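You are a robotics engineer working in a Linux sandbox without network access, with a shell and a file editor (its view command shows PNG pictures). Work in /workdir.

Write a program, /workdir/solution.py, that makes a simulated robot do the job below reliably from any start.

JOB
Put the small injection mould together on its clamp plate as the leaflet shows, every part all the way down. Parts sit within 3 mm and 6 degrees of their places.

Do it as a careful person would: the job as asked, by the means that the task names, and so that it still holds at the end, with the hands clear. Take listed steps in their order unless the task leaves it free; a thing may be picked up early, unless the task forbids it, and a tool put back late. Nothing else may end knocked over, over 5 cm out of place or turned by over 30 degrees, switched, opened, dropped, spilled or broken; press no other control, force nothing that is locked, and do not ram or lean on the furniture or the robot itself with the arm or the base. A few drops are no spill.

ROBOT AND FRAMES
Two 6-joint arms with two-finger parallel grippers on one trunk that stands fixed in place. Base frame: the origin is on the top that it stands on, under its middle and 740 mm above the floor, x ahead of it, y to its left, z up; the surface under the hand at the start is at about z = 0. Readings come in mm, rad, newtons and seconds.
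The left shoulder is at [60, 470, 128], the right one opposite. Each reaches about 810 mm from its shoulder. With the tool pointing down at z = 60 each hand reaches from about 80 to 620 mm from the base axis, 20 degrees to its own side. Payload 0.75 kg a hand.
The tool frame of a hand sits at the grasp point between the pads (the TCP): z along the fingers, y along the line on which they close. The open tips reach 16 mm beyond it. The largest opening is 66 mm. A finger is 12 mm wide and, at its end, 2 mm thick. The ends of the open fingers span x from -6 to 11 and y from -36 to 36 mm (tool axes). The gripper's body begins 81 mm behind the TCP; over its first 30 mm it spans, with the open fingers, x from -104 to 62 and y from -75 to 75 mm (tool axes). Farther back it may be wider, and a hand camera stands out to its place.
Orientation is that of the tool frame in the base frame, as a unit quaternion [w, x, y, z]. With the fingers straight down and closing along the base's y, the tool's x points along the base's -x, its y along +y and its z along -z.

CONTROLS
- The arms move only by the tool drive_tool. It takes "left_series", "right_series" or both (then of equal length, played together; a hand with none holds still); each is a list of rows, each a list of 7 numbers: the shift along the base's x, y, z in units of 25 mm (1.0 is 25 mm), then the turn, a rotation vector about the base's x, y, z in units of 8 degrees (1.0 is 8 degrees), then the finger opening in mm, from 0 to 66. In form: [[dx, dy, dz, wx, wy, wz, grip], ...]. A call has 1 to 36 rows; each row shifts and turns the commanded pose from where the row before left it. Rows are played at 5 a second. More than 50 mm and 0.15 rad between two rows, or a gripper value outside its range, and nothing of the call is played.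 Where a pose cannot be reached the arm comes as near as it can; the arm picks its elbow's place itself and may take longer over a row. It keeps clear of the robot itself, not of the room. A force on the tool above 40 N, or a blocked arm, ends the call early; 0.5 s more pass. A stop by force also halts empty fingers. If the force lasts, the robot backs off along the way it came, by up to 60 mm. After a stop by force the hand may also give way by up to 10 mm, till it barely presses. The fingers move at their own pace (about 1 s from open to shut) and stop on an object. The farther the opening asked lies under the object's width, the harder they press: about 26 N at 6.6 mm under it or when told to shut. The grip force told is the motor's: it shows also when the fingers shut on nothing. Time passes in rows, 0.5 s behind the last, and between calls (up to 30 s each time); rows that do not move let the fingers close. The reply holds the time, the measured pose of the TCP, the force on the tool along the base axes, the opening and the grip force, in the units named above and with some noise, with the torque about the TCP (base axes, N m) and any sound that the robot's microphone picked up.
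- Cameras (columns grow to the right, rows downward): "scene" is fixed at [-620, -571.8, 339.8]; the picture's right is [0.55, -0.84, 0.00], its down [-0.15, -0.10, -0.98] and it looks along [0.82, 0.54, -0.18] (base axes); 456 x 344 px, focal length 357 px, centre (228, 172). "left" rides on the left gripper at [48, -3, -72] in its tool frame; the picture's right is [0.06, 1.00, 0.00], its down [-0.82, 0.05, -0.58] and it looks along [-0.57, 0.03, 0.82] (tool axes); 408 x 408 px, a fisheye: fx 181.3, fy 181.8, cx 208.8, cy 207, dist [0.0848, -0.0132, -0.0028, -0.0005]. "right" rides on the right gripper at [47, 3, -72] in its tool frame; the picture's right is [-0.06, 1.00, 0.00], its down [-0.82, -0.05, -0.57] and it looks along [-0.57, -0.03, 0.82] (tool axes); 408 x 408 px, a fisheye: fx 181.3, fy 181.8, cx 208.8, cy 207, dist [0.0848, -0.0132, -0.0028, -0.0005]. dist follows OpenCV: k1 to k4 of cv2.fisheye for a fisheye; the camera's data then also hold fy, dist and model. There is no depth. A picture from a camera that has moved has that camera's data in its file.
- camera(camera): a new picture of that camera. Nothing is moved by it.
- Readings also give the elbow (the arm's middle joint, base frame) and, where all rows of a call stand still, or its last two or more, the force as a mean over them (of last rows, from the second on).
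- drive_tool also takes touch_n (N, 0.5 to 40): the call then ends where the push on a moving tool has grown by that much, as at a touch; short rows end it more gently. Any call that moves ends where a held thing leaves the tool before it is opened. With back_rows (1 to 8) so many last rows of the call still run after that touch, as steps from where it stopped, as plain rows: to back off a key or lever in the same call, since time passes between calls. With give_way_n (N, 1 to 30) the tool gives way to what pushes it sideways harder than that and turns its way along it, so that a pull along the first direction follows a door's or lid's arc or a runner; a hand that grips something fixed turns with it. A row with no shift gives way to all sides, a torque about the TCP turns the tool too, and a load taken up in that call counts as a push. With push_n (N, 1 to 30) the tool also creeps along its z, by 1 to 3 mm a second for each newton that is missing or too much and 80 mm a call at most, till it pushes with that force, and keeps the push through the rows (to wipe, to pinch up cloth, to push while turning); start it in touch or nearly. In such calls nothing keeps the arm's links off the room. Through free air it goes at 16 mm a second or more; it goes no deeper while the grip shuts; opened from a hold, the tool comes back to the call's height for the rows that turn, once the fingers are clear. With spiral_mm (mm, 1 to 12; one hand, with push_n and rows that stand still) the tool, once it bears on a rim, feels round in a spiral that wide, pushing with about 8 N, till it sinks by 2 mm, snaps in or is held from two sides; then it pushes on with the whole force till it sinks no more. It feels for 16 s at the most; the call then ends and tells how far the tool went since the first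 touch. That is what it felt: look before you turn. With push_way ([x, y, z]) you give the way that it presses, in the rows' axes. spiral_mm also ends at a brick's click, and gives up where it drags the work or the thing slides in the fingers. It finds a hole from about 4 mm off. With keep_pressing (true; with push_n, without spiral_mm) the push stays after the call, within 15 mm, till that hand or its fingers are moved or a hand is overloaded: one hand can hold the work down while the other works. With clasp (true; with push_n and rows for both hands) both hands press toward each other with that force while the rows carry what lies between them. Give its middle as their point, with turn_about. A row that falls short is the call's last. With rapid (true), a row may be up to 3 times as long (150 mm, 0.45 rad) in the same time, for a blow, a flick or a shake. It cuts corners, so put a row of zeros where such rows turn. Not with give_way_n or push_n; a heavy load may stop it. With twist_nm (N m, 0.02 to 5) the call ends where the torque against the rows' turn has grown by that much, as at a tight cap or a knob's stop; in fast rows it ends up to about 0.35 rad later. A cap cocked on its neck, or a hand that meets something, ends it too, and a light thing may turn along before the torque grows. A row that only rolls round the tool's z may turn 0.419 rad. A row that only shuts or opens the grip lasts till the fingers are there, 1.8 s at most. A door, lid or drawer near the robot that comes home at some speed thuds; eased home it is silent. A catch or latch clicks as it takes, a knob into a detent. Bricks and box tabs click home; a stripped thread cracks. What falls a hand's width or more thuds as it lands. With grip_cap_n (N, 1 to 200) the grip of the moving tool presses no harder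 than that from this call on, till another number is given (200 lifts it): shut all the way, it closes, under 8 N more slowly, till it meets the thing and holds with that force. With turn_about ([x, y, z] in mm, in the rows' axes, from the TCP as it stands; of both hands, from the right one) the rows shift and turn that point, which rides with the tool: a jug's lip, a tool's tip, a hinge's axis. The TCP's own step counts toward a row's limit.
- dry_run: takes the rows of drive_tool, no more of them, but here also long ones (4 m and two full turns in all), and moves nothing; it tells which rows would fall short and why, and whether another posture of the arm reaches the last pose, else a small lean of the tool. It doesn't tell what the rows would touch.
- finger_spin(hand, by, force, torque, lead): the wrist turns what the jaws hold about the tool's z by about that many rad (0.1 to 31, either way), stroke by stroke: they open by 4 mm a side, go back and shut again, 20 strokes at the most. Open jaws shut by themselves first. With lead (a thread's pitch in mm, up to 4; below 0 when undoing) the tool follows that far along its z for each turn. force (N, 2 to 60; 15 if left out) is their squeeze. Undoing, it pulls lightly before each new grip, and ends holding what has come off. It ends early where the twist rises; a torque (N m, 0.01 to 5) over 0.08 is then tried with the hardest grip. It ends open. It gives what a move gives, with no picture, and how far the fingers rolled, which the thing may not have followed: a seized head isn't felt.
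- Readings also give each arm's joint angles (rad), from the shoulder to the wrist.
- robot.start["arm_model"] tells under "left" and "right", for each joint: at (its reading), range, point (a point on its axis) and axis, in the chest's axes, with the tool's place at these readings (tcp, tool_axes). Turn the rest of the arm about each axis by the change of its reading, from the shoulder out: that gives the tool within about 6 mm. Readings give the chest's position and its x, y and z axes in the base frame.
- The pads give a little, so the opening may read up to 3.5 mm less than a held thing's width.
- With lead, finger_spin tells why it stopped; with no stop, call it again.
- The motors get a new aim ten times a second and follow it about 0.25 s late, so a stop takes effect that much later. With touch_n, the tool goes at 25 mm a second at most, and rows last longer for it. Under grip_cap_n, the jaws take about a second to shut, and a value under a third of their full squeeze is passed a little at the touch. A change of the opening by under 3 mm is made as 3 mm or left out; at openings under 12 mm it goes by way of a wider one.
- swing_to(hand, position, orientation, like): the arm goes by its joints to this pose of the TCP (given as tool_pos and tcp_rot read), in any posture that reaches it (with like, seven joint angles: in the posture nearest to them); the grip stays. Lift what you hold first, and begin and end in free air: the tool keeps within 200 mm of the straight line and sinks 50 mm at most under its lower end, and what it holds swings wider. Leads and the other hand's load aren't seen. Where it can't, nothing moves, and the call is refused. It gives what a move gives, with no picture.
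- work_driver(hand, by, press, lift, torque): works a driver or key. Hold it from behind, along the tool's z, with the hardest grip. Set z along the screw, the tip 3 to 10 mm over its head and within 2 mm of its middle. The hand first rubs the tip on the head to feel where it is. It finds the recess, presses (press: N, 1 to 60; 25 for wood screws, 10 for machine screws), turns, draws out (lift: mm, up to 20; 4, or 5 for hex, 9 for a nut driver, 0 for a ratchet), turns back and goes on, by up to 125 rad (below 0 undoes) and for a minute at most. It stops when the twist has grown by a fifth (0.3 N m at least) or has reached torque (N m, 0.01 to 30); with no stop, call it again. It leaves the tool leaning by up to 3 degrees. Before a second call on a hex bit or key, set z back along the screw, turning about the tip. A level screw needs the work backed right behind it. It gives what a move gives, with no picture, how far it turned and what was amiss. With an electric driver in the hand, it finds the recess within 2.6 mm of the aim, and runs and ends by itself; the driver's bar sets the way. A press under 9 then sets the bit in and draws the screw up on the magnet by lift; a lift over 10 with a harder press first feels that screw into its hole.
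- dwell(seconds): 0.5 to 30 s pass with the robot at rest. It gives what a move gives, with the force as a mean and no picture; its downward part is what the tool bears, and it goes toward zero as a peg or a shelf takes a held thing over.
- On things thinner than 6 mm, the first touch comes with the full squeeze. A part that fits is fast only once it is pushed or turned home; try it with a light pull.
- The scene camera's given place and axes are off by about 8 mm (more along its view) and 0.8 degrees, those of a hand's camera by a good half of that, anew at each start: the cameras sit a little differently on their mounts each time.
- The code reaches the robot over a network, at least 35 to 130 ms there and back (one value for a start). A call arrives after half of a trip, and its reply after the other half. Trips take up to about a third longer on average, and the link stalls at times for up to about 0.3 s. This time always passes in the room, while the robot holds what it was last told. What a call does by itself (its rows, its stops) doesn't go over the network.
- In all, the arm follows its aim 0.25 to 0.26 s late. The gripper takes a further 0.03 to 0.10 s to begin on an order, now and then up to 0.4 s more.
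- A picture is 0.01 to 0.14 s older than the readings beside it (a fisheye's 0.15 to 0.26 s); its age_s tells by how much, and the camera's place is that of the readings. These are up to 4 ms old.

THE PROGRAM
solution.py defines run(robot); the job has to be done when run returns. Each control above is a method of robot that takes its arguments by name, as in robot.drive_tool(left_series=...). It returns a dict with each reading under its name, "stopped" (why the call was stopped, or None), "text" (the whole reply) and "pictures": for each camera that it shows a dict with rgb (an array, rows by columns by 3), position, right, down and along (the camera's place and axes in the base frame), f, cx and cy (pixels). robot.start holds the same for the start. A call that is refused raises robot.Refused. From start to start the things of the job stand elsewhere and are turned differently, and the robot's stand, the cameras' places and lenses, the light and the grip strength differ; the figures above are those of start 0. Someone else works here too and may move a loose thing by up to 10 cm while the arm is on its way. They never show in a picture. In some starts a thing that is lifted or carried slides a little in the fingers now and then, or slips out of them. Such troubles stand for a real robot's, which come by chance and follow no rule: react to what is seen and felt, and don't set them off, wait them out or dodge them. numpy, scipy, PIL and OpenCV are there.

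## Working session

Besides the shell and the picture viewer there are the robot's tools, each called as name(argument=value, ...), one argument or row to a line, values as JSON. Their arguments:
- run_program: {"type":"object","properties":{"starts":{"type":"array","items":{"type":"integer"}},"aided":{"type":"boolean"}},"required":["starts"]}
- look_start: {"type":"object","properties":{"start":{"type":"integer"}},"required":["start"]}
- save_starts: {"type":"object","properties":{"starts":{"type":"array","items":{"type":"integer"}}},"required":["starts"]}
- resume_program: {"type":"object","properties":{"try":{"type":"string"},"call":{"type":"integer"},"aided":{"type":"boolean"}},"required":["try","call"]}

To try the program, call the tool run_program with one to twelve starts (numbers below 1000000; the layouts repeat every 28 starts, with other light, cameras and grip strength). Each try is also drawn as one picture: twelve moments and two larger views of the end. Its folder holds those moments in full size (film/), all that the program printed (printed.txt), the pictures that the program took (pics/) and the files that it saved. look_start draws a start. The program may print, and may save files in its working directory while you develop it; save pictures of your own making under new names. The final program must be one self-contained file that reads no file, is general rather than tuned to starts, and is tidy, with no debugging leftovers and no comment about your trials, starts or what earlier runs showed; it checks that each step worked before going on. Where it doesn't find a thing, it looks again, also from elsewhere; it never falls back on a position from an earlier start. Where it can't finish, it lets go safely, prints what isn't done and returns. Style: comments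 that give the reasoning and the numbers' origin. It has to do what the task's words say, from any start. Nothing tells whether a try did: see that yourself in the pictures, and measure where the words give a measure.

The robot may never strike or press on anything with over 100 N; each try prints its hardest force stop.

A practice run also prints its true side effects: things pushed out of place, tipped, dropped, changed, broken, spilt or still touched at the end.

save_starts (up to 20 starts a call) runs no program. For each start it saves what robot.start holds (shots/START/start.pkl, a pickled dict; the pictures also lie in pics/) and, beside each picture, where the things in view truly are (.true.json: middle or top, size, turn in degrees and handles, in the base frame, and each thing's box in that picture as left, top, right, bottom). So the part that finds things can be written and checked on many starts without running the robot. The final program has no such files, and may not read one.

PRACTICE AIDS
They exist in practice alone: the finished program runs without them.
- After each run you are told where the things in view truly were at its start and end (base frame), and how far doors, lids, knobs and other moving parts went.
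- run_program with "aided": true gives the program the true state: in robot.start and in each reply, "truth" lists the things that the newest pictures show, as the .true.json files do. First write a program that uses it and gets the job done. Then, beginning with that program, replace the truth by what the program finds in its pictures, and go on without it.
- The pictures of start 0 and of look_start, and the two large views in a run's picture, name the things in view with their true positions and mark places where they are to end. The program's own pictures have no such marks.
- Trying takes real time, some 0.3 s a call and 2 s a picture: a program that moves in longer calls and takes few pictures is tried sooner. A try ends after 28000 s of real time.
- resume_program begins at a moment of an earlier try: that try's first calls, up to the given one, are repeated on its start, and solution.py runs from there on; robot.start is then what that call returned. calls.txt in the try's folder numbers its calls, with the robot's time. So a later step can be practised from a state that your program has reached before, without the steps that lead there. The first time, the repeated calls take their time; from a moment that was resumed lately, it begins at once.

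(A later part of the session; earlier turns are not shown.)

```bash
cd /workdir && cat src/p5_arm.py src/p6_plan.py
```

```text
# ---------------------------------------------------------------------------------------------
# Moving an arm
# ---------------------------------------------------------------------------------------------

class Failed(Exception):
    """A step did not work out."""


# The joints' ranges from the arm model, less a margin; the elbow stays 0.3 rad off straight.
LOWEST = np.array([-2.9, -1.72, 0.5, -2.8, 0.35, -2.9])
HIGHEST = np.array([2.9, 1.15, 3.0, 2.8, 2.13, 2.9])
SHOULDER, ELBOW = 1, 2
HEAVY = np.isin(range(6), (SHOULDER, ELBOW))


class Arm(Hand):
    """Moves by joints, since friction acts joint by joint: each trails its aim by a lag that
    depends on the way it turns, and stands still while the aim lies between the two lags."""

    def __init__(self, robot, world, name):
        self.robot, self.name = robot, name
        self.read(robot.start)
        super().__init__(world, name, self.q, camera_pose(robot.start["pictures"][name]))
        self.aim, self.synced, self.grip = self.q.copy(), False, OPEN
        # The lags as measured, with no overhang; they are relearned as the arm moves.
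        self.lag = np.array([[-3, 0, -3, -3, -3, -3], [3, 12, 13, 3, 5, 3]]) / 1000

    def read(self, reply):
        side = -SIDE[self.name]
        q = np.delete(reply[self.name + "_joint angles"], 2) * (side, 1, 1, side, 1, side)
        # The angles are rounded to 1 mrad, the tool's place to 0.1 mm: both together are finer.
        tool, twists = forward(self.name, q)
        rows = (adjoint(shift(*-tool[:3, 3])) @ twists)[:3]
        miss = reply[self.name + "_tool_pos"] - tool[:3, 3]
        self.q = q + rows.T @ np.linalg.solve(rows @ rows.T + 170 ** 2 * np.eye(3), miss)
        self.gap, self.force = reply[self.name + "_finger_gap"], np.array(reply[self.name + "_force"])

    def lags(self, q):
        """Reading less aim for each joint, as it turns up and as it turns down. The shoulder's
        two grow by 6 and 33 mrad for each 300 mm that the arm's weight hangs out."""
        overhang = UPPER_ARM * np.sin(q[1] + CRANK) + 0.6 * FOREARM * np.sin(q[1] + q[2])
        return self.lag + np.outer([0.006, 0.033], np.eye(6)[SHOULDER]) * overhang / 300

    def reaches(self, tool, margin=0.0):
        """The readings for this pose of the tool, or None if the joints can't get there."""
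        q = self.joints_for(tool)
        return q if q is not None and np.all((q > LOWEST + margin) & (q < HIGHEST - margin)) else None

    def play(self, aims, **options):
        """One row for each aim and one at rest. Returns whether all were played in full."""
        steps = [self.aim]
        for aim in aims:
            # A jump across the lags can make a row too long.
            a, b = forward(self.name, steps[-1])[0], forward(self.name, aim)[0]
            n = max(norm(b[:3, 3] - a[:3, 3]) / 46, norm(rotvec(a[:3, :3].T @ b[:3, :3])) / 0.14)
            steps.extend(np.linspace(steps[-1], aim, int(n) + 2)[1:])
        tools = [forward(self.name, q)[0] for q in steps + steps[-1:]]
        rows = [[*(b[:3, 3] - a[:3, 3]) / 25, *rotvec(b[:3, :3] @ a[:3, :3].T) / (8 * DEG), self.grip]
                for a, b in zip(tools, tools[1:])]
        for series in np.array_split(rows, (len(rows) + 35) // 36):
            reply = self.robot.drive_tool(**{self.name + "_series": series.tolist()}, **options)
            self.read(reply)
            if reply["stopped"] or "out of reach" in reply["text"] or "short" in reply["text"]:
                self.aim, self.synced = self.q.copy(), False  # the robot now aims about where it is
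                self.sync()
                return False
        self.aim = steps[-1].copy()
        return True

    def sync(self):
        """Rows count from the robot's own aim, which is not told; a swing sets it outright."""
        aim, side = self.q - self.lags(self.q).mean(0), -SIDE[self.name]
        tool = forward(self.name, aim)[0]
        try:
            self.read(self.robot.swing_to(
                hand=self.name, position=tool[:3, 3].tolist(),
                like=np.insert(aim * (side, 1, 1, side, 1, side), 2, 0).tolist(),
                orientation=np.roll(Rotation.from_matrix(tool[:3, :3]).as_quat(), 1).tolist()))
        except self.robot.Refused:
            return
        self.aim, self.synced = aim, True

    def move(self, path, pace=30.0, **options):
        """Follow joint waypoints at so many mm a row, easing in and out, with the lags added."""
        path = np.vstack([self.q, path])
        tools = [forward(self.name, q)[0] for q in path]
        # A turn of 0.1 rad counts as 30 mm, which keeps both within a row's limits.
        lengths = [max(norm(b[:3, 3] - a[:3, 3]), 300 * np.abs(q - p).max(),
                       300 * norm(rotvec(a[:3, :3].T @ b[:3, :3]))) + 1e-6
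                   for a, b, p, q in zip(tools, tools[1:], path, path[1:])]
        ends = np.r_[0, np.cumsum(lengths)]
        n = int(ends[-1] / pace) + 3
        speed = np.minimum(1, np.minimum(np.arange(n) + 0.5, n - 0.5 - np.arange(n)) / 2.5)
        along = np.r_[0, np.cumsum(speed)] / speed.sum() * ends[-1]
        points = np.array([np.interp(along, ends, column) for column in path.T]).T
        aims, lag, way = [], self.resting_lag(), np.zeros(6)
        for point, ahead in zip(points[1:], [*points[4:], *points[-1:].repeat(3, axis=0)]):
            # A joint takes up its slack only for a way that is worth it.
            step = ahead - (points[len(aims)])
            way = np.where(np.abs(step) > 0.003, np.sign(step), way)
            lag = np.select([way > 0, way < 0], self.lags(point), lag)
            aims.append(point - lag)
        if not self.play(aims, **options):
            return False
        if self.synced and not options:
            # A load shifts both lags alike; the rest is friction, on the side that was tried.
            way *= np.abs(points[-1] - points[0]) > 0.008
            surprise = np.select([way > 0, way < 0], self.q - self.aim - self.lags(self.q), 0)
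            self.lag += surprise * (0.25 + 0.25 * np.array([way > 0, way < 0]))
        return True

    def resting_lag(self):
        """For a joint that is to stand: well inside its two lags, where nothing shakes it loose."""
        low, high = self.lags(self.q)
        inset, lag = np.minimum((high - low) / 2, 0.008), self.q - self.aim
        return np.where(HEAVY, np.clip(lag, low + inset, high - inset), lag)

    def nudge(self, change):
        """Turn waist and wrist by small angles. A joint that sticks breaks loose by a jump of
        several mrad, but shaken with a fading swing it lands within 1 or 2 mrad."""
        shaken, before = change != 0, self.q
        aim = self.q + change - np.where(shaken, self.lag.mean(0), self.resting_lag())
        swing = np.array([8, 0, 0, 15, 22, 15]) / 1000 * shaken
        if self.play([aim + swing * k for k in (1.2, -1.1, 0.9, -0.75, 0.6, -0.45, 0.3, -0.15, 0)]):
            self.lag += 0.6 * shaken * (self.q - self.aim - self.lag.mean(0))
            # A heavy joint that crept was not resting between its lags: they lie that way.
            self.lag += 1.2 * HEAVY * (self.q - before)

    def line(self, tool, start=None):
        """Waypoints on the straight line to a pose, as far as it lies within reach."""
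        start = self.pose() if start is None else start
        twist = to_twist(inverse(start) @ tool)
        path = []
        for part in np.linspace(0, 1, int(norm(twist[:3]) / 10) + 2)[1:]:
            q = self.reaches(start @ from_twist(twist * part), -0.04)
            if q is not None:
                path.append(q)
        if not path:
            raise Failed("a pose is out of reach")
        return path

        self.grip = float(np.clip(opening, 0, OPEN))
        self.play([self.aim])

    def press(self, force):
        """Push straight down with this force for two seconds, then stand at ease."""
        self.play([self.aim] * 9, push_n=force, push_way=[0, 0, -1])
        self.sync()

    def look(self):
        """Take a picture. Returns the bodies that it confirms."""
        return self.world.see(self, self.robot.camera(camera=self.name)["pictures"][self.name], self.gap)

    def correction(self, carried, goal, lever, still=(ELBOW,)):
        """How to bring a frame that rides on the tool to a goal while some joints stay still:
        the change of the joints, how high the frame is over the goal, and the miss sideways
        that is left if the shoulder alone turns."""
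        tool, twists = forward(self.name, self.q + self.offset())
        now = tool @ carried
        # A tilt of 3 degrees is given for 1 mm; a turn counts by the lever of the outermost hole.
        weights = np.array([1, 1, 1, 20, 20, lever])
        rows = weights[:, None] * (adjoint(inverse(now)) @ twists)
        miss = weights * to_twist(inverse(now) @ goal)
        left = miss - rows[:, SHOULDER] * miss[2] / rows[2, SHOULDER]
        rows[:, still] = 0
        change = np.linalg.solve(rows.T @ rows + np.eye(6), rows.T @ miss)
        return change, -miss[2], norm(left[[0, 1, 5]])

    def sink(self, carried, depth, **options):
        """Lower a frame that rides on the tool by turning the shoulder alone."""
        tool, twists = forward(self.name, self.q + self.offset())
        rate = (adjoint(shift(*-(tool @ carried)[:3, 3])) @ twists)[2, SHOULDER]
        return self.move([self.q - np.eye(6)[SHOULDER] * depth / rate], 4, **options)

    def line_up(self, carried, goal, lever, tolerance):
        """Stop about 6 mm over a goal, where a turn of the shoulder alone leads to it. Shoulder
        and elbow land up to 4 mm off, so the last is done by waist and wrist. Returns the miss."""
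        tool = goal @ inverse(carried)
        q = self.reaches(tool, -0.04)
        if q is None:
            raise Failed("a pose is out of reach")
        radius = norm((goal[:3, 3] - shoulder_of(self.name))[:2])
        q[SHOULDER] -= 7 / radius
        for _ in range(5):
            change, height, miss = self.correction(carried, goal, lever)
            lean = norm(rotvec(self.pose(self.q + change)[:3, :3].T @ tool[:3, :3]))
            if miss > 8 or lean > 1.0 * DEG or height > 20:
                self.move(self.line(self.pose(q)), 10)
            elif not 2.5 < height < 13:
                self.sink(carried, height - 7)
            else:
                break
        for attempt in range(6):
            # The waist's long lever makes it coarse: it is left alone once it is near.
            near = attempt and abs(self.correction(carried, goal, lever)[0][0]) * radius < 1.5
            change, _, miss = self.correction(carried, goal, lever, (0, ELBOW) if near else (ELBOW,))
            change[SHOULDER] = 0
            if miss < tolerance and np.abs(change[3:5]).max() < 0.014:
                break
            self.nudge(change * (np.abs(change) * (radius, 0, 0, 200, 200, max(lever, 20)) > tolerance / 3))
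        return self.correction(carried, goal, lever)[2]


# ---------------------------------------------------------------------------------------------
# Planning: how to hold a part, and how to get from here to there
# ---------------------------------------------------------------------------------------------

PAD = np.array([3.5, 0, 12.0])  # the middle of the pads' last 8 mm, in tool axes
TRAVEL = 135.0  # the height of the lowest point under way: the finished mould is 118 mm tall


def gripper_points(gap):
    """Points on the gripper in tool axes, and the room that each should have: the fingers are
    placed by sight to about 2 mm, while the body's place and size are known less well."""
    d = np.r_[0:40:3, 40:98:6][:, None]
    finger = np.vstack([np.hstack([x, y, 16 - d]) for x in (-1 - 0.37 * d, 4 - 0.08 * d, 9 + 0.2 * d)
                        for y in (0.1 * d, 3 + 0.44 * d)])
    body = grid(np.linspace(-104, 62, 18), np.linspace(-75, 75, 16), (-81, -111, -150))
    body = body[(body[:, 2] == -81) | (np.abs(body[:, 1]) == 75) | (np.abs(body[:, 0] + 21) > 82)]
    # The camera, taken as a box 28 mm wide and 20 deep behind its lens.
    camera = grid(*[np.linspace(-14, 14, 5)] * 2, (0, -20)) @ turn(-35 * DEG * Y).T + (48, 0, -72)
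    points = np.vstack([on_finger(finger, gap, 1), on_finger(finger, gap, -1), body, camera])
    return points, np.r_[np.tile(2.5 + d[:, 0] / 30, 12), [10] * len(body), [5] * len(camera)]


def distance_to_post(points):
    """The post of the scene camera's mast: a foot, and a pole that leans back."""
    foot, top = np.array([0, 0, 60.0]), np.array([-110, 0, 560.0])
    along = np.clip((points - foot) @ (top - foot) / norm(top - foot) ** 2, 0, 1)
    pole = norm(points - foot - along[:, None] * (top - foot), axis=1) - 22
    return np.minimum(pole, np.maximum(norm(points[:, :2], axis=1) - 47, points[:, 2] - 62))


def lack_of_room(world, tool, points, room, ignored=()):
    """By how many mm the gripper's points, at worst, have less room than they should."""
    points = apply(tool, points)
    lack = (room - distance_to_post(points)).max()
    for body in world.bodies:
        if body.known() and body not in ignored and not isinstance(body.parent, Hand):
            local = apply(inverse(body.pose()), points)
            near = (local[:, 2] < body.shape.height + 15) & (norm(local[:, :2], axis=1) < body.shape.radius + 15)
            if near.any():
                lack = max(lack, (room[near] - body.shape.distance(local[near])).max())
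    return max(0.0, lack)


def past_the_work(points):
    """How far points reach into the back of the table, where the leaflet may stand: its foot is
    280 mm or more ahead, and it leans back by 0.7 mm for each mm of its 265 mm height."""
    return np.max(points[:, 0] - 270 - 0.7 * points[:, 2], where=points[:, 2] < 280, initial=0)


def envelope(arm):
    """Points on the gripper and under its load, and the room that each should have under way."""
    points, room = gripper_points(arm.gap)
    if arm.load():
        length, width, _ = arm.load().shape.outline
        underside = grid(np.linspace(-0.5, 0.5, 13) * length, np.linspace(-0.5, 0.5, 5) * width, [0])
        points, room = np.vstack([points, apply(arm.load().local, underside)]), np.r_[room, [10] * len(underside)]
    return points, room + 4


def vantage(arm, q, body, slant=None):
    """Joints from which a body shows past the fingers and their load: q with the waist alone
    turned. To tell its height, the view has to slant: by so many mm aside for each mm down."""
    points, room = envelope(arm)
    radius = norm((arm.pose(q)[:3, 3] - shoulder_of(arm.name))[:2])
    options = []
    for aside in range(-160, 161, 20):
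        there = q + np.eye(6)[0] * aside / radius
        tool = arm.pose(there)
        ray = apply(body.pose(), Z * body.shape.height / 2) - (tool @ arm.camera.local)[:3, 3]
        tangent = norm(ray[:2]) / -ray[2]
        options.append((abs(aside) / 50 + (15 * abs(tangent - slant) if slant else 0) + 99 * (tangent > 0.9)
                        + lack_of_room(arm.world, tool, points, room) + past_the_work(apply(tool, points)) / 15
                        + 12 * ramp(arm.world.share_from(arm, there, body), 0.65, 0.2), there))
    return min(options, key=lambda option: option[0])[1]


def route(arm, goal):
    """Joint waypoints to a goal: straight there if that is clear, else by way of open space."""
    points, room = envelope(arm)
    side, ways = SIDE[arm.name], [[]]
    for x, y, z in (200, 250, 200), (200, 150, 230), (230, 300, 260), (120, 260, 220):
        via = arm.reaches(pose(hand_down(-side * 70 * DEG), (x, side * y, z)))
        if via is not None:
            ways += [[via], [np.r_[via[:5], arm.q[5]], np.r_[via[:5], goal[5]]]]
    best = np.inf, None
    for way in ways:
        corners = [arm.q, *way, goal]
        path = np.vstack([np.linspace(a, b, int(np.abs(b - a).max() / 0.06) + 2)[1:]
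                          for a, b in zip(corners, corners[1:])])
        lack = 0
        for q in path[1:-1]:
            tool = arm.pose(q)
            lack += (lack_of_room(arm.world, tool, points, room) + max(0, 112 - apply(tool, points)[:, 2].min())
                     + past_the_work(apply(tool, points)) / 100)
        if lack == 0:
            return path
        best = min(best, (lack + 0.3 * len(path), path), key=lambda b: b[0])
    return best[1]


def holding(shape, yaw, pitch):
    """The tool's pose in the frame of a part that it holds."""
    height = GRIPS[shape][1] + 4 + 3 * abs(pitch)
    # Held in its very middle, the ejector plate would bring the camera down on a pillar.
    return pose(hand_down(yaw, pitch), Z * height) @ shift(*-PAD) @ shift(-6 if shape is EJECTOR else 0)


def stand_cost(arm, place, shape, grip, opening, rise, ignored):
    """What speaks against holding a part at a place with this grip, and raising it from there."""
    tool = place @ grip
    low, high = arm.reaches(tool, 0.02), arm.reaches(shift(z=rise) @ tool, 0.02)
    if low is None or high is None or norm(low - high, np.inf) > 1.2:
        return np.inf
    points, room = gripper_points(opening)
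    lack = max(lack_of_room(arm.world, tool, points, room, ignored),
               (room - distance_to_post(apply(shift(z=rise) @ tool, points))).max(),
               (room - apply(tool, points)[:, 2])[room > 4].max())
    wrist = tool[:3, 3] - HAND * tool[:3, 2] - shoulder_of(arm.name)
    awkward = (0.15 * low[5] ** 2 + 0.5 * low[3] ** 2 + 3 * ramp(high[ELBOW], 0.85, 0.5)
               + 3 * ramp(norm(wrist[:2]), 180, 60) + 3 * ramp(norm((tool[:3, 3] - shoulder_of(arm.name))[:2]), 160, 80))
    return awkward + lack + 0.5 * lack ** 2 + past_the_work(apply(tool, points)) / 30


def free_spots(world, body, near):
    """Poses on the table where a part has room all round, the nearest to a point first."""
    spots = grid(range(0, 261, 20), range(-340, 341, 20), [0])
    room = np.minimum(distance_to_post(spots) - 40, 300 - spots[:, 0])
    for other in world.bodies:
        if other.known() and other is not body and not isinstance(other.parent, Hand):
            room = np.minimum(room, other.shape.distance(apply(inverse(other.pose()), spots)))
    cost = norm(spots[:, :2] - near, axis=1) + 8 * np.maximum(0, body.shape.radius + 30 - room)
    return [flat(x, y, yaw_of(body.pose())) for x, y, _ in spots[np.argsort(cost)]]


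def best_plan(arm, body, here, seat):
    """The cheapest way for an arm to take a part from here to a seat: its cost, the tool's pose
    in the part's frame at picking, and in the seat's frame at placing. Both have the same pitch."""
    shape = body.shape
    yaws = np.arange(24) * 15 * DEG if shape.round else (0, np.pi)
    width = GRIPS[shape][0]
    best = np.inf, None, None
    for pitch in np.array([0, 8, -8, 16, -16, 24, -24, 32, 40]) * DEG:
        base = (pitch / (14 * DEG)) ** 2
        if base > best[0]:
            break
        grips = [holding(shape, yaw, pitch) for yaw in yaws]
        picks = [stand_cost(arm, here, shape, g, min(OPEN, width + 16), TRAVEL - here[2, 3], [body]) for g in grips]
        places = [stand_cost(arm, seat, shape, g, min(OPEN, width + 9), OVER - seat[2, 3], [body]) for g in grips]
        for (i, pick), (k, place) in itertools.product(enumerate(picks), enumerate(places)):
            turned = abs(wrap(yaw_of(seat) + yaws[k] - yaw_of(here) - yaws[i]))
            cost = base + pick + place + turned * (0.2 if shape.round else 1.5)
            if cost < best[0]:
                best = cost, grips[i], grips[k]
    return best
```

```bash
cd /workdir && cat src/p7_job.py devtail.py
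```

```text
# ---------------------------------------------------------------------------------------------
# The job
# ---------------------------------------------------------------------------------------------

# Where a hand's camera goes to look for things: x, y toward the arm's own side, z.
VIEWS = [(150, 80, 330), (130, 280, 330), (170, 170, 260), (90, 220, 260), (230, 280, 280)]


def lever_of(shape):
    """How far from a part's middle a wrong turn of it begins to matter."""
    return {EJECTOR: 17, SPACER: 12}.get(shape, 8 if shape.round else 62)


class Job:
    def __init__(self, robot):
        self.world = World()
        self.arms = [Arm(robot, self.world, name) for name in SIDE]
        self.busy = list(self.arms)  # the arms that are not parked
        self.seated = []
        for arm in self.arms:
            self.world.see_fingers(arm, Picture(robot.start["pictures"][arm.name]), arm.gap)

    # Getting about

    def go(self, arm, tool):
        """Bring the tool to a pose above the work."""
        if not arm.synced:
            arm.sync()
        goal = arm.reaches(tool, -0.04)
        if goal is None:
            raise Failed("a pose is out of reach")
        if not arm.move(route(arm, goal), 25 if arm.load() else 40):
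            raise Failed("the arm was stopped on its way")

    def rise(self, arm):
        """Straight up until the fingertips, or what they hold, are over all that stands about."""
        lowest = arm.load().pose()[2, 3] if arm.load() else apply(arm.pose(), 16 * Z)[2]
        if lowest < OVER - 5 and not arm.move(arm.line(shift(z=TRAVEL - lowest) @ arm.pose()), 14):
            raise Failed("the arm was stopped on its way up")

    def park(self, arm):
        side = SIDE[arm.name]
        self.rise(arm)
        self.go(arm, pose(hand_down(-side * 30 * DEG), (250, side * 480, 290)))
        self.busy.remove(arm)

    def take_turn(self, arm):
        """Only one arm is out at a time. It begins with its fingers open."""
        for other in list(self.busy):
            if other is not arm:
                self.park(other)
        self.busy = [arm]
        self.rise(arm)
        if arm.grip < OPEN:
            arm.set_grip(OPEN)

    # Finding things

    def view(self, arm, x, y, z):
        """Look from a place of the camera, with the fingers toward the other arm."""
        self.take_turn(arm)
        self.go(arm, pose(hand_down(-SIDE[arm.name] * 90 * DEG), (x, y, z)) @ shift(*-arm.nominal_mount[:3, 3]))
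        return arm.look()

    def survey(self):
        for arm in self.arms[::-1]:
            self.park(arm)
        for arm in self.arms:
            for x, y, z in VIEWS[:2]:
                self.view(arm, x, SIDE[arm.name] * y, z)

    def find(self, shape):
        """The bodies of a shape that are yet to be fitted, after looking from place to place
        until there is one."""
        bodies = [b for b in self.world.bodies if b.shape is shape and b not in self.seated]
        views = [(arm, x, SIDE[arm.name] * y, z) for arm in self.arms for x, y, z in VIEWS]
        last = [b.pose()[:2, 3] for b in bodies if b.known()]
        if last:
            views.sort(key=lambda view: norm(last[0] - view[1:3]))
        while True:
            found = [b for b in bodies if b.known() and not b.lost and not (b.parent and b.parent.lost)]
            if found:
                return found
            if not views:
                raise Failed(f"no {shape.name} is to be seen")
            self.view(*views.pop(0))

    def plan(self, shape, seat):
        """Choose the arm, the part, the grips for taking and for putting, and a spot on the table
        if the part has to go by way of one, since no arm gets it to the seat in one go."""
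        self.find(CLAMP)
        bodies, seat = self.find(shape), self.world.clamp.pose() @ seat
        options = [(*best_plan(arm, body, body.pose(), seat), arm, body, None)
                   for body in bodies for arm in self.arms]
        if min(option[0] for option in options) > 30:
            body = bodies[0]
            for spot in free_spots(self.world, body, (seat[:2, 3] + body.pose()[:2, 3]) / 2)[:12:3]:
                onward = min(best_plan(arm, body, spot, seat)[0] for arm in self.arms)
                for arm in self.arms:
                    cost, take, put = best_plan(arm, body, body.pose(), spot)
                    options.append((cost + onward + 15, take, put, arm, body, spot))
        cost, *plan = min(options, key=lambda option: option[0] + (option[3] not in self.busy))
        if cost > 300:
            raise Failed(f"there is no way to carry the {shape.name}")
        return plan

    # Handling a part

    def grasp(self, arm, body, grip):
        """Close the fingers on a part, after two looks at it on the way down."""
        (width, tips), carried, planned = GRIPS[body.shape], inverse(grip), body.pose()
        self.take_turn(arm)

        def check():
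            if body not in arm.look() or norm(body.pose()[:2, 3] - planned[:2, 3]) > 12:
                raise Failed(f"the {body.shape.name} is not where it was")

        self.go(arm, shift(z=max(TRAVEL - planned[2, 3], 45)) @ planned @ grip)
        check()
        arm.grip = min(OPEN, width + 16)
        arm.move(arm.line(shift(z=45) @ body.pose() @ grip), 20)
        check()
        lever = 8 if body.shape.round else 30
        if body.shape.outline[2] - tips > 6:
            arm.line_up(carried, shift(z=body.shape.outline[2] - tips) @ body.pose(), lever, 1.5)
        arm.line_up(carried, body.pose(), lever, 2.0)
        for _ in range(3):
            height = arm.correction(carried, body.pose(), lever)[1]
            if height < 1.5 or not arm.sink(carried, height, touch_n=10):
                break
        note("pick off", to_twist(inverse(body.pose()) @ arm.pose() @ carried) * (1, 1, 1, 57, 57, 57))
        arm.set_grip(0)
        if abs(arm.gap + 1.5 - width) > 3.5:
            arm.set_grip(width + 16)
            raise Failed(f"the fingers missed the {body.shape.name}")
        # Closing has centred the part between the pads.
        local = inverse(arm.pose()) @ body.pose()
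        local[1, 3] = 0
        body.put(local, arm, np.zeros((6, 6)))
        self.let_slide(body, (1.5, 0.6, 1.5, 0.02, 0.025, 0.02))
        arm.forget(0.3)

    @staticmethod
    def let_slide(body, by):
        """Allow for a held part's having moved between the pads by this much, in tool axes."""
        a = adjoint(inverse(body.local) @ shift(*PAD))
        body.loosen(a @ np.diag(np.square(by)) @ a.T)

    def measure(self, arm):
        """Look, and make sure of how the held part sits. Returns all that is seen."""
        body = arm.load()
        for slide in (0.3, 0.2, 0.3, 0.004, 0.008, 0.004), (3, 0.3, 3, 0.01, 0.08, 0.01), (7, 0.3, 6, 0.02, 0.2, 0.02):
            if arm.gap < GRIPS[body.shape][0] - 7:
                break
            self.let_slide(body, slide)
            seen = arm.look()
            if body in seen:
                return seen
        raise Failed(f"the {body.shape.name} doesn't show in the hand")

    def release(self, arm, parent, local, doubt):
        body = arm.load()
        arm.set_grip(GRIPS[body.shape][0] + 12)
        body.put(local, parent, doubt)
        arm.forget(0.3)
        self.rise(arm)
        arm.set_grip(OPEN)

    def set_down(self, arm, spot):
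        """Put the held part on the table. Returns False if something is in the way."""
        body = arm.load()
        tool = spot @ inverse(body.local)
        self.rise(arm)
        self.go(arm, shift(z=TRAVEL) @ tool)
        arm.move(arm.line(shift(z=-12) @ tool), 5, touch_n=10)
        here = body.pose()
        if here[2, 3] > 7:
            return False
        self.release(arm, None, flat(*here[:2, 3], yaw_of(here)), ON_TABLE + spread(2, 0, 0, 0.03))
        return True

    def empty_hands(self):
        """After a failed step: put down what is held, and note what has fallen."""
        for arm in self.arms:
            body = arm.load()
            if body and arm.gap < GRIPS[body.shape][0] - 7:
                here = body.pose()
                body.put(flat(*here[:2, 3], yaw_of(here)), None, ON_TABLE + spread(2, 0, 0, 0.03))
                body.lost = True
            elif body:
                side, grip = SIDE[arm.name], inverse(body.local)
                spots = [spot @ flat(0, 0, turned) for spot in free_spots(self.world, body, (170, side * 200))[:40:4]
                         for turned in (0, np.pi / 2, -np.pi / 2)]
                spots.sort(key=lambda spot: stand_cost(arm, spot, body.shape, grip, OPEN, TRAVEL, [body]))
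                if not any(self.set_down(arm, spot) for spot in spots[:12:4]):
                    raise Failed(f"there is no room to put the {body.shape.name} down")

    def thread(self, arm, seat, meets):
        """Bring the held part over its seat and down its pins or hole until it touches."""
        body, clamp = arm.load(), self.world.clamp
        lever = lever_of(body.shape)

        def at(height):
            return clamp.pose() @ shift(z=height - seat[2, 3]) @ seat

        def over():
            q = arm.reaches(at(OVER) @ inverse(body.local), -0.04)
            if q is None:
                raise Failed("the seat is out of reach")
            return q

        # A held plate hides the mould, so that is measured from beside it. From there the
        # waist alone swings the part over, which leaves the other joints' errors as they are.
        planned = clamp.pose()
        self.rise(arm)
        self.go(arm, arm.pose(vantage(arm, over(), clamp)))
        if clamp not in self.measure(arm) or norm(clamp.pose()[:2, 3] - planned[:2, 3]) > 20:
            raise Failed("the clamp plate is not where it was")
        arm.move([np.r_[over()[0], arm.q[1:]]], 20)
        if meets < 100:
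            arm.line_up(body.local, at(OVER - 8), lever, 3.0)
            self.measure(arm)
        arm.line_up(body.local, at(meets), lever, 1.5)
        self.measure(arm)
        miss = arm.line_up(body.local, at(meets), lever, 0.5)
        note("miss", miss, "height", self.height(body) - meets)
        # The shoulder alone runs truest, and the first millimetres are the ones that count.
        for _ in range(2):
            if not arm.sink(body.local, self.height(body) - meets + 6, touch_n=10):
                note("engaged", False, self.height(body) - meets)
                return
            note("engaged", True, self.height(body) - meets)
            if self.height(body) < meets - 3.5:
                break
        touched = not arm.move(arm.line(at(seat[2, 3] - 10) @ inverse(body.local)), 4, touch_n=10)
        note("lowered", touched, self.height(body) - seat[2, 3])

    def height(self, body):
        return (inverse(self.world.clamp.pose()) @ body.pose())[2, 3]

    def push_home(self, arm, seat):
        """Push the held part down firmly: the inserts and the bush sit tight. Where it stays
        high, it is set straight, shaken and pushed harder."""
        body = arm.load()
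        for force in 24, 30, 30:
            arm.press(force)
            note("pressed", self.height(body) - seat[2, 3])
            arm.forget(0.5)
            self.let_slide(body, (0.5, 0.2, 1.0, 0.006, 0.015, 0.006))
            arm.look()
            note("pressed", self.height(body) - seat[2, 3])
            if self.height(body) < seat[2, 3] + 2:
                break
            here = self.world.clamp.pose() @ shift(z=self.height(body) - seat[2, 3]) @ seat
            change = arm.correction(body.local, here, lever_of(body.shape), (SHOULDER, ELBOW))[0]
            arm.nudge(np.where(HEAVY, 0, change + 1e-6))

    def inspect(self, arm, body, seat):
        """Whether a part that was let go sits on its seat; None if it doesn't show."""
        sits = None
        for slant in 0.7, 0.45:
            arm.move([vantage(arm, arm.q, body, slant)])
            if body in arm.look():
                off = to_twist(inverse(seat) @ body.local)
                note("verify", off * (1, 1, 1, 57, 57, 57))
                # Two thirds of the 3 mm and 6 degrees that are allowed.
                sits = norm(off[:3]) < 2 and norm(off[3:5]) < 4 * DEG
                if sits:
                    break
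            else:
                body.loosen(spread(1.0, 5.0, 0.03, 0.02))
        return sits

    def place(self, arm, grip, seat, meets):
        """Take the held part to its seat, let go, and make sure that it is all the way down."""
        body, clamp = arm.load(), self.world.clamp
        # The part keeps its turn in the hand; a round one is taken to have the planned turn.
        facing = yaw_of(grip @ body.local)
        seat = seat @ flat(0, 0, facing if body.shape.round else np.pi * round(facing / np.pi))
        for _ in range(3):
            self.thread(arm, seat, meets)
            if self.height(body) < meets - 1.5:
                self.push_home(arm, seat)
            if self.height(body) < meets - 5:
                break
        else:
            raise Failed(f"the {body.shape.name} doesn't go on")
        for again in True, True, False:
            high = max(0, self.height(body) - seat[2, 3] - 2)
            self.release(arm, clamp, shift(z=high / 2) @ seat, spread(0.4, 2 + high / 2, 0.01, 0.01))
            sits = self.inspect(arm, body, seat)
            if sits or sits is None and not high:
                # From here on it helps to tell where the mould is.
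                body.put(seat, clamp, spread(0.4, 0.4, 0.006, 0.01))
                return self.seated.append(body)
            if not again or sits is None or self.height(body) > meets - 3:
                raise Failed(f"the {body.shape.name} is not all the way down")
            self.grasp(arm, body, flat(0, 0, -yaw_of(seat)) @ grip)
            self.push_home(arm, seat)

    def fit_part(self, shape, x, z, meets):
        seat, reason = shift(x, 0, z), "it was only moved nearer"
        for _ in range(8):
            try:
                take, put, arm, body, spot = self.plan(shape, seat)
                self.grasp(arm, body, take)
                self.rise(arm)
                self.measure(arm)
                if spot is None:
                    return self.place(arm, put, seat, meets)
                self.set_down(arm, spot @ flat(0, 0, yaw_of(put @ body.local)))
            except Failed as failure:
                reason = failure
                note("FAILED", failure)
            self.empty_hands()
        raise Failed(reason)


def run(robot):
    job = Job(robot)
    try:
        job.survey()
        for step in STEPS:
            job.fit_part(*step)
    except Failed as failure:
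        left = ", ".join(step[0].name for step in STEPS[len(job.seated):])
        print(f"Not done: {left} ({failure}).")
    for arm in list(job.busy):
        job.park(arm)


# ---- development harness ----
import pickle, traceback, time
np.set_printoptions(precision=2, suppress=True, linewidth=200)
LOG = []
def note(*a):
    t = ' '.join(f'{x:.2f}' if isinstance(x, float) else str(x) for x in a)
    LOG.append(('note', t))
class Spy:
    def __init__(s, r): s.r = r; s.start = r.start; s.Refused = r.Refused; s.n = 0; LOG.append(('start', dict(r.start)))
    def __getattr__(s, k):
        def f(**kw):
            try: r = getattr(s.r, k)(**kw); s.n += 1
            except s.r.Refused as e: note('REFUSED', s.n, k, e); raise
            LOG.append(('call', k, kw, dict(r), s.n))
            odd = [x for x in r['text'].split('\n') if not x.startswith(('time_s', 'left_', 'right_', 'chest', 'left joints allow', 'right joints allow', 'stops so far'))]
            if k != 'camera' and (odd or r['stopped']) and 'changed by as much as was asked' not in str(r['stopped']): note('ODD', s.n, r['stopped'], odd)
            return r
        return f
def _wrap(cls, name, fn):
    old = getattr(cls, name)
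    def new(self, *a, **k):
        out = old(self, *a, **k); fn(self, out, *a, **k); return out
    setattr(cls, name, new)
FITS = {}
_wrap(World, 'fit_widely', lambda w, f, hand, pic, body, *a, **k: FITS.__setitem__(body, f))
def _look(arm, seen):
    w = arm.world; cam = arm.camera.pose()
    n = [e for e in LOG if e[0] == 'call'][-1][4]
    LOG.append(('state', n, arm.name, cam, arm.camera.local.copy(), arm.gap, [(b.shape.name, b.pose() if b.known() else None, b.lost, b in seen) for b in w.bodies], arm.errors.copy()))
    note('  look', n, arm.name[0], ' '.join(f"{b.shape.name[:2]+b.shape.name.split()[-1][:2]}{'' if b in seen else '?'}:{f.support:.2f}/{f.surprise:.1f}" for b, f in FITS.items() if f.seen >= 16 and f.share > .25 and b.shape is not None and b.shape.name != 'fingers'))
    FITS.clear()
    for b in w.bodies:
        if b.parent is arm: note('    held', b.local[:3, 3], rotvec(b.local[:3, :3] @ b.held0[:3, :3].T) / DEG, 'gap', arm.gap)
_wrap(Arm, 'look', _look)
_wrap(Body, 'put', lambda b, o, local, *a: setattr(b, 'held0', local))
_wrap(Arm, 'move', lambda arm, o, path, *a, **k: LOG.append(('move', arm.name, np.array(path)[-1], arm.q.copy(), arm.aim.copy(), arm.lag.copy(), a)))
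_wrap(Job, 'plan', lambda j, p, shape, seat: note('PLAN', shape.name, seat[0, 3], p[2].name, 'RELAY' if p[4] is not None else '', 'pitch', float(np.arccos(-p[0][2, 2]) / DEG), 'at', p[3].pose()[:2, 3], 'clamp', j.world.clamp.pose()[:2, 3]))
_run = run
def run(robot):
    try: _run(Spy(robot))
    except Exception: note(traceback.format_exc()); print(traceback.format_exc()[-600:])
    finally:
        pickle.dump(LOG, open('log.pkl', 'wb'))
        open('notes.txt', 'w').write('\n'.join(e[1] for e in LOG if e[0] == 'note') + '\n')
```

```bash
cd /workdir && cat src/p0_head.py sm.py ov.py calls.py rp.py t9.py; ls runs | tail -12; ls runs/015_start3 runs/015_start3/* | head -60
```

```text
"""Put the small injection mould together on its clamp plate, as the leaflet shows.

The joint readings are degrees off and the holes have 0.4 mm of play, so all is done by sight.
The hand cameras find the parts by colour and shape and then follow their edges. One Kalman
filter holds the pose of every part together with the errors of both arms. Each part is looked
at before it is picked, measured again in the hand, lined up over its pins, lowered until it
sits, let go and looked at once more.

Units are mm, rad and N. Poses are 4 x 4 matrices; a twist is (shift, rotation vector).
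"""
import itertools

import cv2
import numpy as np
from scipy.spatial import ConvexHull
from scipy.spatial.transform import Rotation

"""one line per placed part"""
import sys,re,glob
for pat in sys.argv[1:]:
  for run in sorted(glob.glob(f'runs/{pat}*')):
    print('==',run[5:]);line=''
    for l in open(run+'/notes.txt'):
        l=l.rstrip();w=l.split()
        if not w or l.startswith('  '): continue
        num=lambda s:[float(x) for x in re.findall(r'-?\d+\.?\d*',s)]
        if w[0]=='PLAN':
            if line: print(line)
            m=re.match(r'PLAN (\w+) (\w+).*? (-?\d+)\.00 (\w+) (RELAY)? ?pitch (\d+)',l);line=f'{m[1][:4]}{m[2][:2]} {m[4][0]}{m[6]}{m[5] or ""}'
        elif w[0]=='pick': v=num(l);line+=f' pk({v[0]:.0f},{v[1]:.0f},{v[2]:.0f})'
        elif w[0]=='miss': v=num(l);line+=f' m{v[0]:.1f}/{v[1]:.0f}'
        elif w[0]=='engaged': line+=f' e{"" if w[1]=="True" else "T"}{float(w[2]):.0f}'
        elif w[0]=='lowered': line+=f' l{"T" if w[1]=="True" else ""}{float(w[2]):.1f}'
        elif w[0]=="pressed": line+=f" p{float(w[1]):.1f}"
        elif w[0]=='verify': v=num(l);line+=f' v({v[0]:.1f},{v[1]:.1f},{v[2]:.1f};{max(abs(v[3]),abs(v[4])):.1f})'
        else: line+=' | '+l[:170]
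    print(line)
"""ov.py run n1 n2 ... [-s scale] [-b l,t,r,b] [-n (no overlay)] : overlays of the logged state on the logged pictures"""
from dv import *
import os
a=sys.argv[1:];sc=2;box=(64,20,344,260);nc=3;plain='-n' in a
if plain: a.remove('-n')
for o in ('-s','-b','-c'):
    if o in a:
        i=a.index(o);v=a[i+1];del a[i:i+2]
        if o=='-s': sc=float(v)
        elif o=='-c': nc=int(v)
        else: box=tuple(map(int,v.split(',')))
SH={s.name:s for s in (CLAMP,EJECTOR,SPRING,SPACER,CORE,INSERT,CAVITY,BUSH,RING,BLOCK)}
ims=[]
for x in a:
    if '_' in x:
        LG=pickle.load(open(f'runs/{x}/log.pkl','rb'));C={e[4]:e for e in LG if e[0]=='call'};S={e[1]:e for e in LG if e[0]=='state'};continue
    n=int(x);_,_,h,cam,mount,gap,bodies,_=S[n]
    pic=Picture(C[n][3]['pictures'][h]);pic.mask_fingers(mount,gap)
    im=(255*(pic.rgb[:,:,::-1]/255)**.75)
    if not plain: im[~pic.free]=im[~pic.free]*.85+(0,0,25)
    im=cv2.resize(im.astype(np.uint8),None,fx=sc,fy=sc,interpolation=cv2.INTER_CUBIC)
    for i,(name,T,lost,seen) in enumerate(bodies):
        if T is None or plain: continue
        f=Fit.__new__(Fit);f.pose=inverse(cam)@T
        oth=[(SH[o[0]],inverse(o[1])@cam,.4,False) for k,o in enumerate(bodies) if k!=i and o[1] is not None and not o[2]]
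        for u in in_view(pic,SH[name],f.pose,oth)[1]: cv2.circle(im,tuple(((u+.5)*sc*16-8).round().astype(int)),11,(0,0,255) if lost else (0,255,0) if seen else (0,255,255),-1,cv2.LINE_AA,4)
    im=im[int(box[1]*sc):int(box[3]*sc),int(box[0]*sc):int(box[2]*sc)].copy()
    cv2.putText(im,x,(5,18),0,.6,(255,255,255),2);ims.append(im)
if os.path.exists('v/a.png'): os.remove('v/a.png')
mont(ims,min(nc,len(ims)))
from dv import *
LG=pickle.load(open(f'runs/{sys.argv[1]}/log.pkl','rb'));a,b=map(int,sys.argv[2:4]);n=0
for e in LG:
    if e[0]=='call':
        n=e[4]
        if a<=n<=b and e[1]!='camera':
            r=e[3];kw=e[2];h='left' if 'left_series' in kw or kw.get('hand')=='left' else 'right';q=unsign(h,r[h+'_joint angles'])
            print(n,e[1][:5],{k:v for k,v in kw.items() if k in('push_n','touch_n')},r[h+'_tool_pos'],'pitch %.0f'%((q[1]+q[2]+q[4]-np.pi)*1e3),r[h+'_force'],r[h+'_finger_gap'],r[h+'_grip_force'],'STOP' if r['stopped'] else '')
        if a<=n<=b and e[1]=='camera':
            print(n,'cam',[(t['name'][:9],t['centre'],t.get('tilt')) for t in e[3].get('truth',[]) if len(sys.argv)>4 and sys.argv[4] in t['name']])
    if e[0]=='note' and a<=n<=b and not e[1].startswith('  look'): print('      ',e[1][:100])
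"""replay(run, n): run the present code against the logged replies up to call n; returns the Job"""
import dv
from dv import *
class Stop(BaseException): pass
class Fake:
    class Refused(Exception): pass
    def __init__(s,LG,n): s.start=LG[0][1];s.C=[e for e in LG if e[0]=='call'];s.i=0;s.n=n
    def __getattr__(s,k):
        def f(**kw):
            if s.i>=s.n or s.i>=len(s.C): raise Stop
            e=s.C[s.i];s.i+=1
            if e[1]!=k: print('diverged at',s.i,k,e[1]);raise Stop
            return e[3]
        return f
JOB=[]
_i=Job.__init__
def _init(j,r): JOB.append(j);_i(j,r)
Job.__init__=_init
dv.note=lambda *a:None
def replay(run,n):
    global FK
    FK=Fake(pickle.load(open(f'runs/{run}/log.pkl','rb')),n)
    try: dv.run(FK)
    except Stop: pass
    return JOB[-1]
from rp import *
import rp
ov=dv.vantage
def v(arm,q,body,slant=None):
    if slant is None and arm.load().shape in (CORE,CAVITY) and rp.FK.i>int(sys.argv[2])-5:
        points, room = envelope(arm);radius = norm((arm.pose(q)[:3, 3] - shoulder_of(arm.name))[:2])
        print(rp.FK.i,arm.load().shape.name)
        for roll in (-90,-60,-30,30,60,90):
          out=''
          for aside in (-100,-60,-30,0,40):
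            there = q + np.eye(6)[0] * aside / radius+np.eye(6)[5]*roll*DEG;tool = arm.pose(there)
            out+=f' |{aside} L{lack_of_room(arm.world, tool, points, room):.0f} '+','.join('%.0f'%(100*arm.world.share_from(arm, there, b)) for b in arm.world.bodies if (b is body or b.parent is body) and not b.shape.round)
          print(roll,out)
    return ov(arm,q,body,slant)
dv.vantage=v
replay(sys.argv[1],int(sys.argv[2]))
012_start2
012_start3
013_start12
013_start2
013_start3
013_start6
014_start2
014_start6
015_start12
015_start18
015_start29
015_start3
runs/015_start3/calls.txt
runs/015_start3/film.png
runs/015_start3/log.pkl
runs/015_start3/notes.txt
runs/015_start3/printed.txt
runs/015_start3/solution.py

runs/015_start3:
calls.txt
film
film.png
log.pkl
notes.txt
pics
printed.txt
solution.py

runs/015_start3/film:
00_0s.png
01_43s.png
02_69s.png
03_106s.png
04_152s.png
05_188s.png
06_260s.png
07_326s.png
08_452s.png
09_626s.png
10_697s.png
11_785s.png

runs/015_start3/pics:
000_left.json
000_left.png
000_right.json
000_right.png
000_scene.json
000_scene.png
008_left.json
008_left.png
010_left.json
010_left.png
014_right.json
014_right.png
017_right.json
017_right.png
021_left.json
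021_left.png
023_left.json
023_left.png
032_left.json
032_left.png
035_left.json
035_left.png
040_left.json
040_left.png
043_left.json
043_left.png
044_left.json
044_left.png
```

View /workdir/start0/pics/000_scene.png

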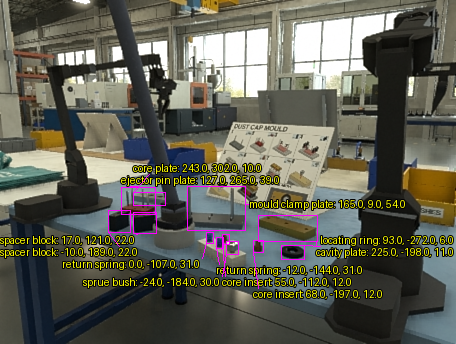

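```bash
cd /workdir && python3 sm.py 015_start3 && python3 calls.py 015_start3 186 222 spacer | cut -c1-220
```

```text
== 015_start3
ejecpi l0 pk(-0,-1,1) m0.4/6 e-5 lT0.6 p-7.6 p-7.6 v(-0.0,0.0,-0.3;0.2)
retusp r0 pk(-1,-0,1) m0.5/9 e-6 lT-0.2 p-15.9 p-16.3 v(-0.1,-0.2,2.6;0.1) v(-0.2,-0.3,2.9;0.1) pk(-1,-0,-0) p-13.9 p-14.4 v(-0.4,0.0,2.6;0.2) v(-0.5,-0.1,3.1;0.2) pk(0,1,-0) p-13.6 p-15.1 v(0.1,0.1,-2.1;0.1) v(-0.0,0.2,-1.8;0.1)
retusp r0 pk(-3,1,2) m0.3/6 e-6 lT0.3 p-16.1 p-15.9 v(0.8,-0.5,-0.7;0.4)
spacbl l0 pk(-0,1,0) m0.4/7 e-5 lT4.2 p0.8 p1.2 v(0.1,0.2,0.4;0.1)
spacbl l8 pk(-2,0,0) m0.1/3 eT2 m0.2/7 eT2 m0.5/8 eT1 | FAILED the spacer block doesn't go on
spacbl l8 pk(-0,1,0) m0.5/4 e-8 lT0.7 p-4.3 p-4.6 v(-0.1,0.0,0.5;0.1)
corepl l0 pk(-3,-2,1) m0.2/3 e-4 lT0.1 p-0.4 p0.7 v(-0.1,0.0,0.9;0.2)
corein r8 pk(-0,0,-0) m0.4/5 e-5 lT9.3 p6.9 p7.8 p7.6 p7.9 p-0.8 p-0.5 v(-0.0,-0.1,0.6;0.0)
corein r8 pk(2,0,1) m0.3/5 e-4 lT4.5 p-2.2 p-2.7 v(-0.2,0.2,0.5;0.1)
cavipl r0 pk(1,-1,0) m0.2/3 e-4 lT0.8 p-3.6 p1.1 v(0.1,-0.2,1.0;0.2)
sprubu r0 pk(-2,-1,1) m0.5/7 e-3 e-3 lT8.7 p-0.9 p1.9 v(-0.0,0.1,-1.6;0.2)
locari r0 pk(1,2,0) m0.4/6 e-3 e-4 lT-0.4 p-2.2 p-0.1 v(-0.4,0.3,0.4;0.3)
186 drive {} [-0.6, 125.0, 83.2] pitch -149 [-1.1, 0.5, 2.8] 65.9 0.1 
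187 cam [('spacer bl', [3.0, 128.0, 22.0], 0), ('spacer bl', [122.0, 55.0, 38.0], 0)]
188 drive {} [-0.4, 122.7, 62.3] pitch -166 [-0.7, -0.9, 3.0] 65.9 0.0 
189 drive {} [-0.5, 122.1, 44.6] pitch -165 [-0.4, -0.7, 2.8] 65.9 0.0 
190 drive {'touch_n': 10} [-0.9, 122.7, 36.8] pitch -150 [0.3, 1.6, 1.2] 65.9 0.0 
       pick off [-2.02  0.33  0.13  0.23  0.23 -0.16]
191 drive {} [-0.3, 122.5, 36.5] pitch -150 [-0.1, 4.3, 2.4] 56.0 27.5 
192 drive {} [0.4, 120.6, 169.3] pitch -143 [-1.2, -0.7, -7.5] 56.0 27.1 
193 cam [('spacer bl', [4.0, 129.0, 155.0], 0), ('spacer bl', [122.0, 55.0, 38.0], 0)]
           held [ 9.13 -0.01 41.65] [0.05 0.06 0.19] gap 56.00
194 drive {} [140.8, -73.0, 157.4] pitch -142 [-1.1, 10.5, -6.7] 56.0 27.0 
195 cam [('spacer bl', [143.0, -65.0, 143.0], 1), ('spacer bl', [122.0, 55.0, 38.0], 0)]
           held [ 9.21 -0.02 41.58] [0.04 0.09 0.13] gap 56.00
196 drive {} [146.7, -71.5, 157.5] pitch -142 [-0.1, 0.6, -2.7] 56.0 26.9 
197 drive {} [147.6, -72.4, 145.9] pitch -159 [1.8, -13.2, -1.9] 56.0 27.1 
198 drive {} [144.0, -72.5, 144.9] pitch -160 [0.1, -1.0, -6.5] 56.0 27.7 
199 cam [('spacer bl', [146.0, -65.0, 131.0], 0), ('spacer bl', [122.0, 55.0, 38.0], 0)]
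           held [ 9.22 -0.03 41.55] [0.05 0.08 0.11] gap 56.00
200 drive {} [144.9, -73.2, 144.7] pitch -163 [0.7, 0.0, -6.7] 56.0 27.0 
       miss 0.10 height 2.75
201 drive {'touch_n': 10} [145.1, -72.7, 143.8] pitch -162 [-1.2, 8.3, -5.9] 56.0 27.3 STOP
202 swing {} [145.0, -72.9, 143.8] pitch -162 [-0.2, 3.2, -5.7] 56.0 26.5 
       engaged False 1.86
203 drive {} [145.4, -75.3, 169.0] pitch -167 [-2.0, 10.8, -7.1] 56.0 27.3 
204 drive {} [144.7, -73.9, 161.5] pitch -161 [1.5, -12.0, -1.8] 56.0 26.9 
205 cam [('spacer bl', [147.0, -66.0, 148.0], 0), ('spacer bl', [122.0, 55.0, 38.0], 0)]
           held [ 9.23 -0.06 41.54] [0.08 0.04 0.07] gap 56.00
206 drive {} [145.4, -74.6, 161.8] pitch -165 [1.6, -12.0, -1.8] 56.0 27.4 
207 drive {} [145.2, -73.5, 148.7] pitch -167 [1.8, -12.5, -1.8] 56.0 27.2 
208 cam [('spacer bl', [148.0, -66.0, 135.0], 1), ('spacer bl', [122.0, 55.0, 38.0], 0)]
           held [ 9.18 -0.07 41.57] [ 0.1  -0.02  0.09] gap 56.00
       miss 0.20 height 6.78
209 drive {'touch_n': 10} [146.4, -74.4, 144.3] pitch -166 [-0.6, 4.5, -4.7] 56.0 27.1 STOP
210 swing {} [146.3, -74.4, 144.3] pitch -166 [-0.4, -0.9, -3.8] 56.0 26.7 
       engaged False 2.11
211 drive {} [146.0, -75.0, 168.4] pitch -163 [-1.6, 11.2, -7.4] 56.0 26.9 
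212 drive {} [146.3, -73.4, 162.7] pitch -159 [0.9, -12.8, -1.4] 56.0 27.2 
213 cam [('spacer bl', [149.0, -66.0, 149.0], 0), ('spacer bl', [122.0, 55.0, 38.0], 0)]
           held [ 9.23 -0.06 41.54] [0.1  0.05 0.1 ] gap 56.00
214 drive {} [146.1, -73.7, 162.8] pitch -161 [1.5, -12.9, -1.5] 56.0 26.7 
215 drive {} [145.5, -73.3, 150.0] pitch -172 [1.2, -13.0, -3.1] 56.0 27.2 
216 cam [('spacer bl', [148.0, -66.0, 136.0], 1), ('spacer bl', [122.0, 55.0, 38.0], 0)]
           held [ 9.2  -0.06 41.59] [0.1  0.02 0.08] gap 56.00
       miss 0.47 height 7.78
217 drive {'touch_n': 10} [145.9, -72.9, 142.8] pitch -157 [-1.4, 10.5, -7.1] 56.0 27.1 STOP
218 swing {} [145.8, -72.9, 143.2] pitch -155 [0.1, -2.1, -2.9] 56.0 26.6 
       engaged False 1.17
       FAILED the spacer block doesn't go on
219 drive {} [145.7, -73.3, 168.5] pitch -152 [-2.2, 10.6, -7.3] 56.0 26.9 
220 drive {} [123.5, 170.9, 174.8] pitch -159 [1.2, -5.8, -2.5] 56.0 26.7 
221 drive {'touch_n': 10} [121.2, 170.5, 38.5] pitch -170 [0.6, -1.7, 1.5] 56.0 27.2 STOP
222 swing {} [121.3, 170.3, 38.6] pitch -172 [0.6, -2.4, -4.6] 56.0 26.9 
```

```bash
cd /workdir && cat dv.py | head -40; grep -n "look" runs/015_start3/notes.txt | awk '$2>=186 && $2<=240' | cut -c1-200
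```

```text
import pickle,sys,time,glob,numpy as np,cv2
src=''.join(open(f).read() for f in sorted(glob.glob('/workdir/src/p[0-9]*.py')))
exec(compile(src,'sol','exec'),globals())
np.set_printoptions(precision=2,suppress=True,linewidth=170)
def unsign(h,q):
    q=np.array(q,float)[[0,1,3,4,5,6]]
    return q*([-1,1,1,-1,1,-1] if h=='left' else 1)
def overlay(w,hand,pic,sc=2,box=None,bodies=None,mask=True):
    im=pic.rgb[:,:,::-1].copy()
    if mask: im[~pic.free]=im[~pic.free]*.8+(0,0,30)
    im=cv2.resize(im.astype(np.uint8),None,fx=sc,fy=sc,interpolation=cv2.INTER_CUBIC)
    cam=hand.camera.pose()
    for b in bodies or w.bodies:
        if not b.known(): continue
        f=Fit.__new__(Fit);f.pose=inverse(cam)@b.pose()
        oth=[(o.shape,inverse(o.pose())@cam,.4,False) for o in w.bodies if o is not b and o.known() and not o.lost]
        for u in in_view(pic,b.shape,f.pose,oth)[1]: cv2.circle(im,tuple(((u+.5)*sc*16-8).round().astype(int)),11,(0,0,255) if b.lost else (0,255,0),-1,cv2.LINE_AA,4)
    if box: im=im[int(box[1]*sc):int(box[3]*sc),int(box[0]*sc):int(box[2]*sc)]
    return im
def mont(ims,nc,out='/workdir/v/a.png'):
    ims=list(ims)
    while len(ims)%nc: ims.append(ims[0]*0)
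    cv2.imwrite(out,np.vstack([np.hstack(ims[i:i+nc]) for i in range(0,len(ims),nc)]))
def errs(w,truth):
    out=[]
    for b in w.bodies:
        if not b.known(): out.append(b.shape.name[:6]+' ??');continue
        T=b.pose();c=[t for t in truth if t['name'].endswith(b.shape.name)]
        if not c: continue
        t=min(c,key=lambda t:norm(np.array(t['centre'][:2])-T[:2,3]));d=T[:2,3]-t['centre'][:2]
        out.append(f"{b.shape.name[:6]}{'!' if b.lost else ''} {d[0]:.0f},{d[1]:.0f}"+('' if b.shape.round else f",{wrap(yaw_of(T)/DEG-t['yaw'],180 if b.shape is not BLOCK else 360):.0f}"))
    return '; '.join(out)
```

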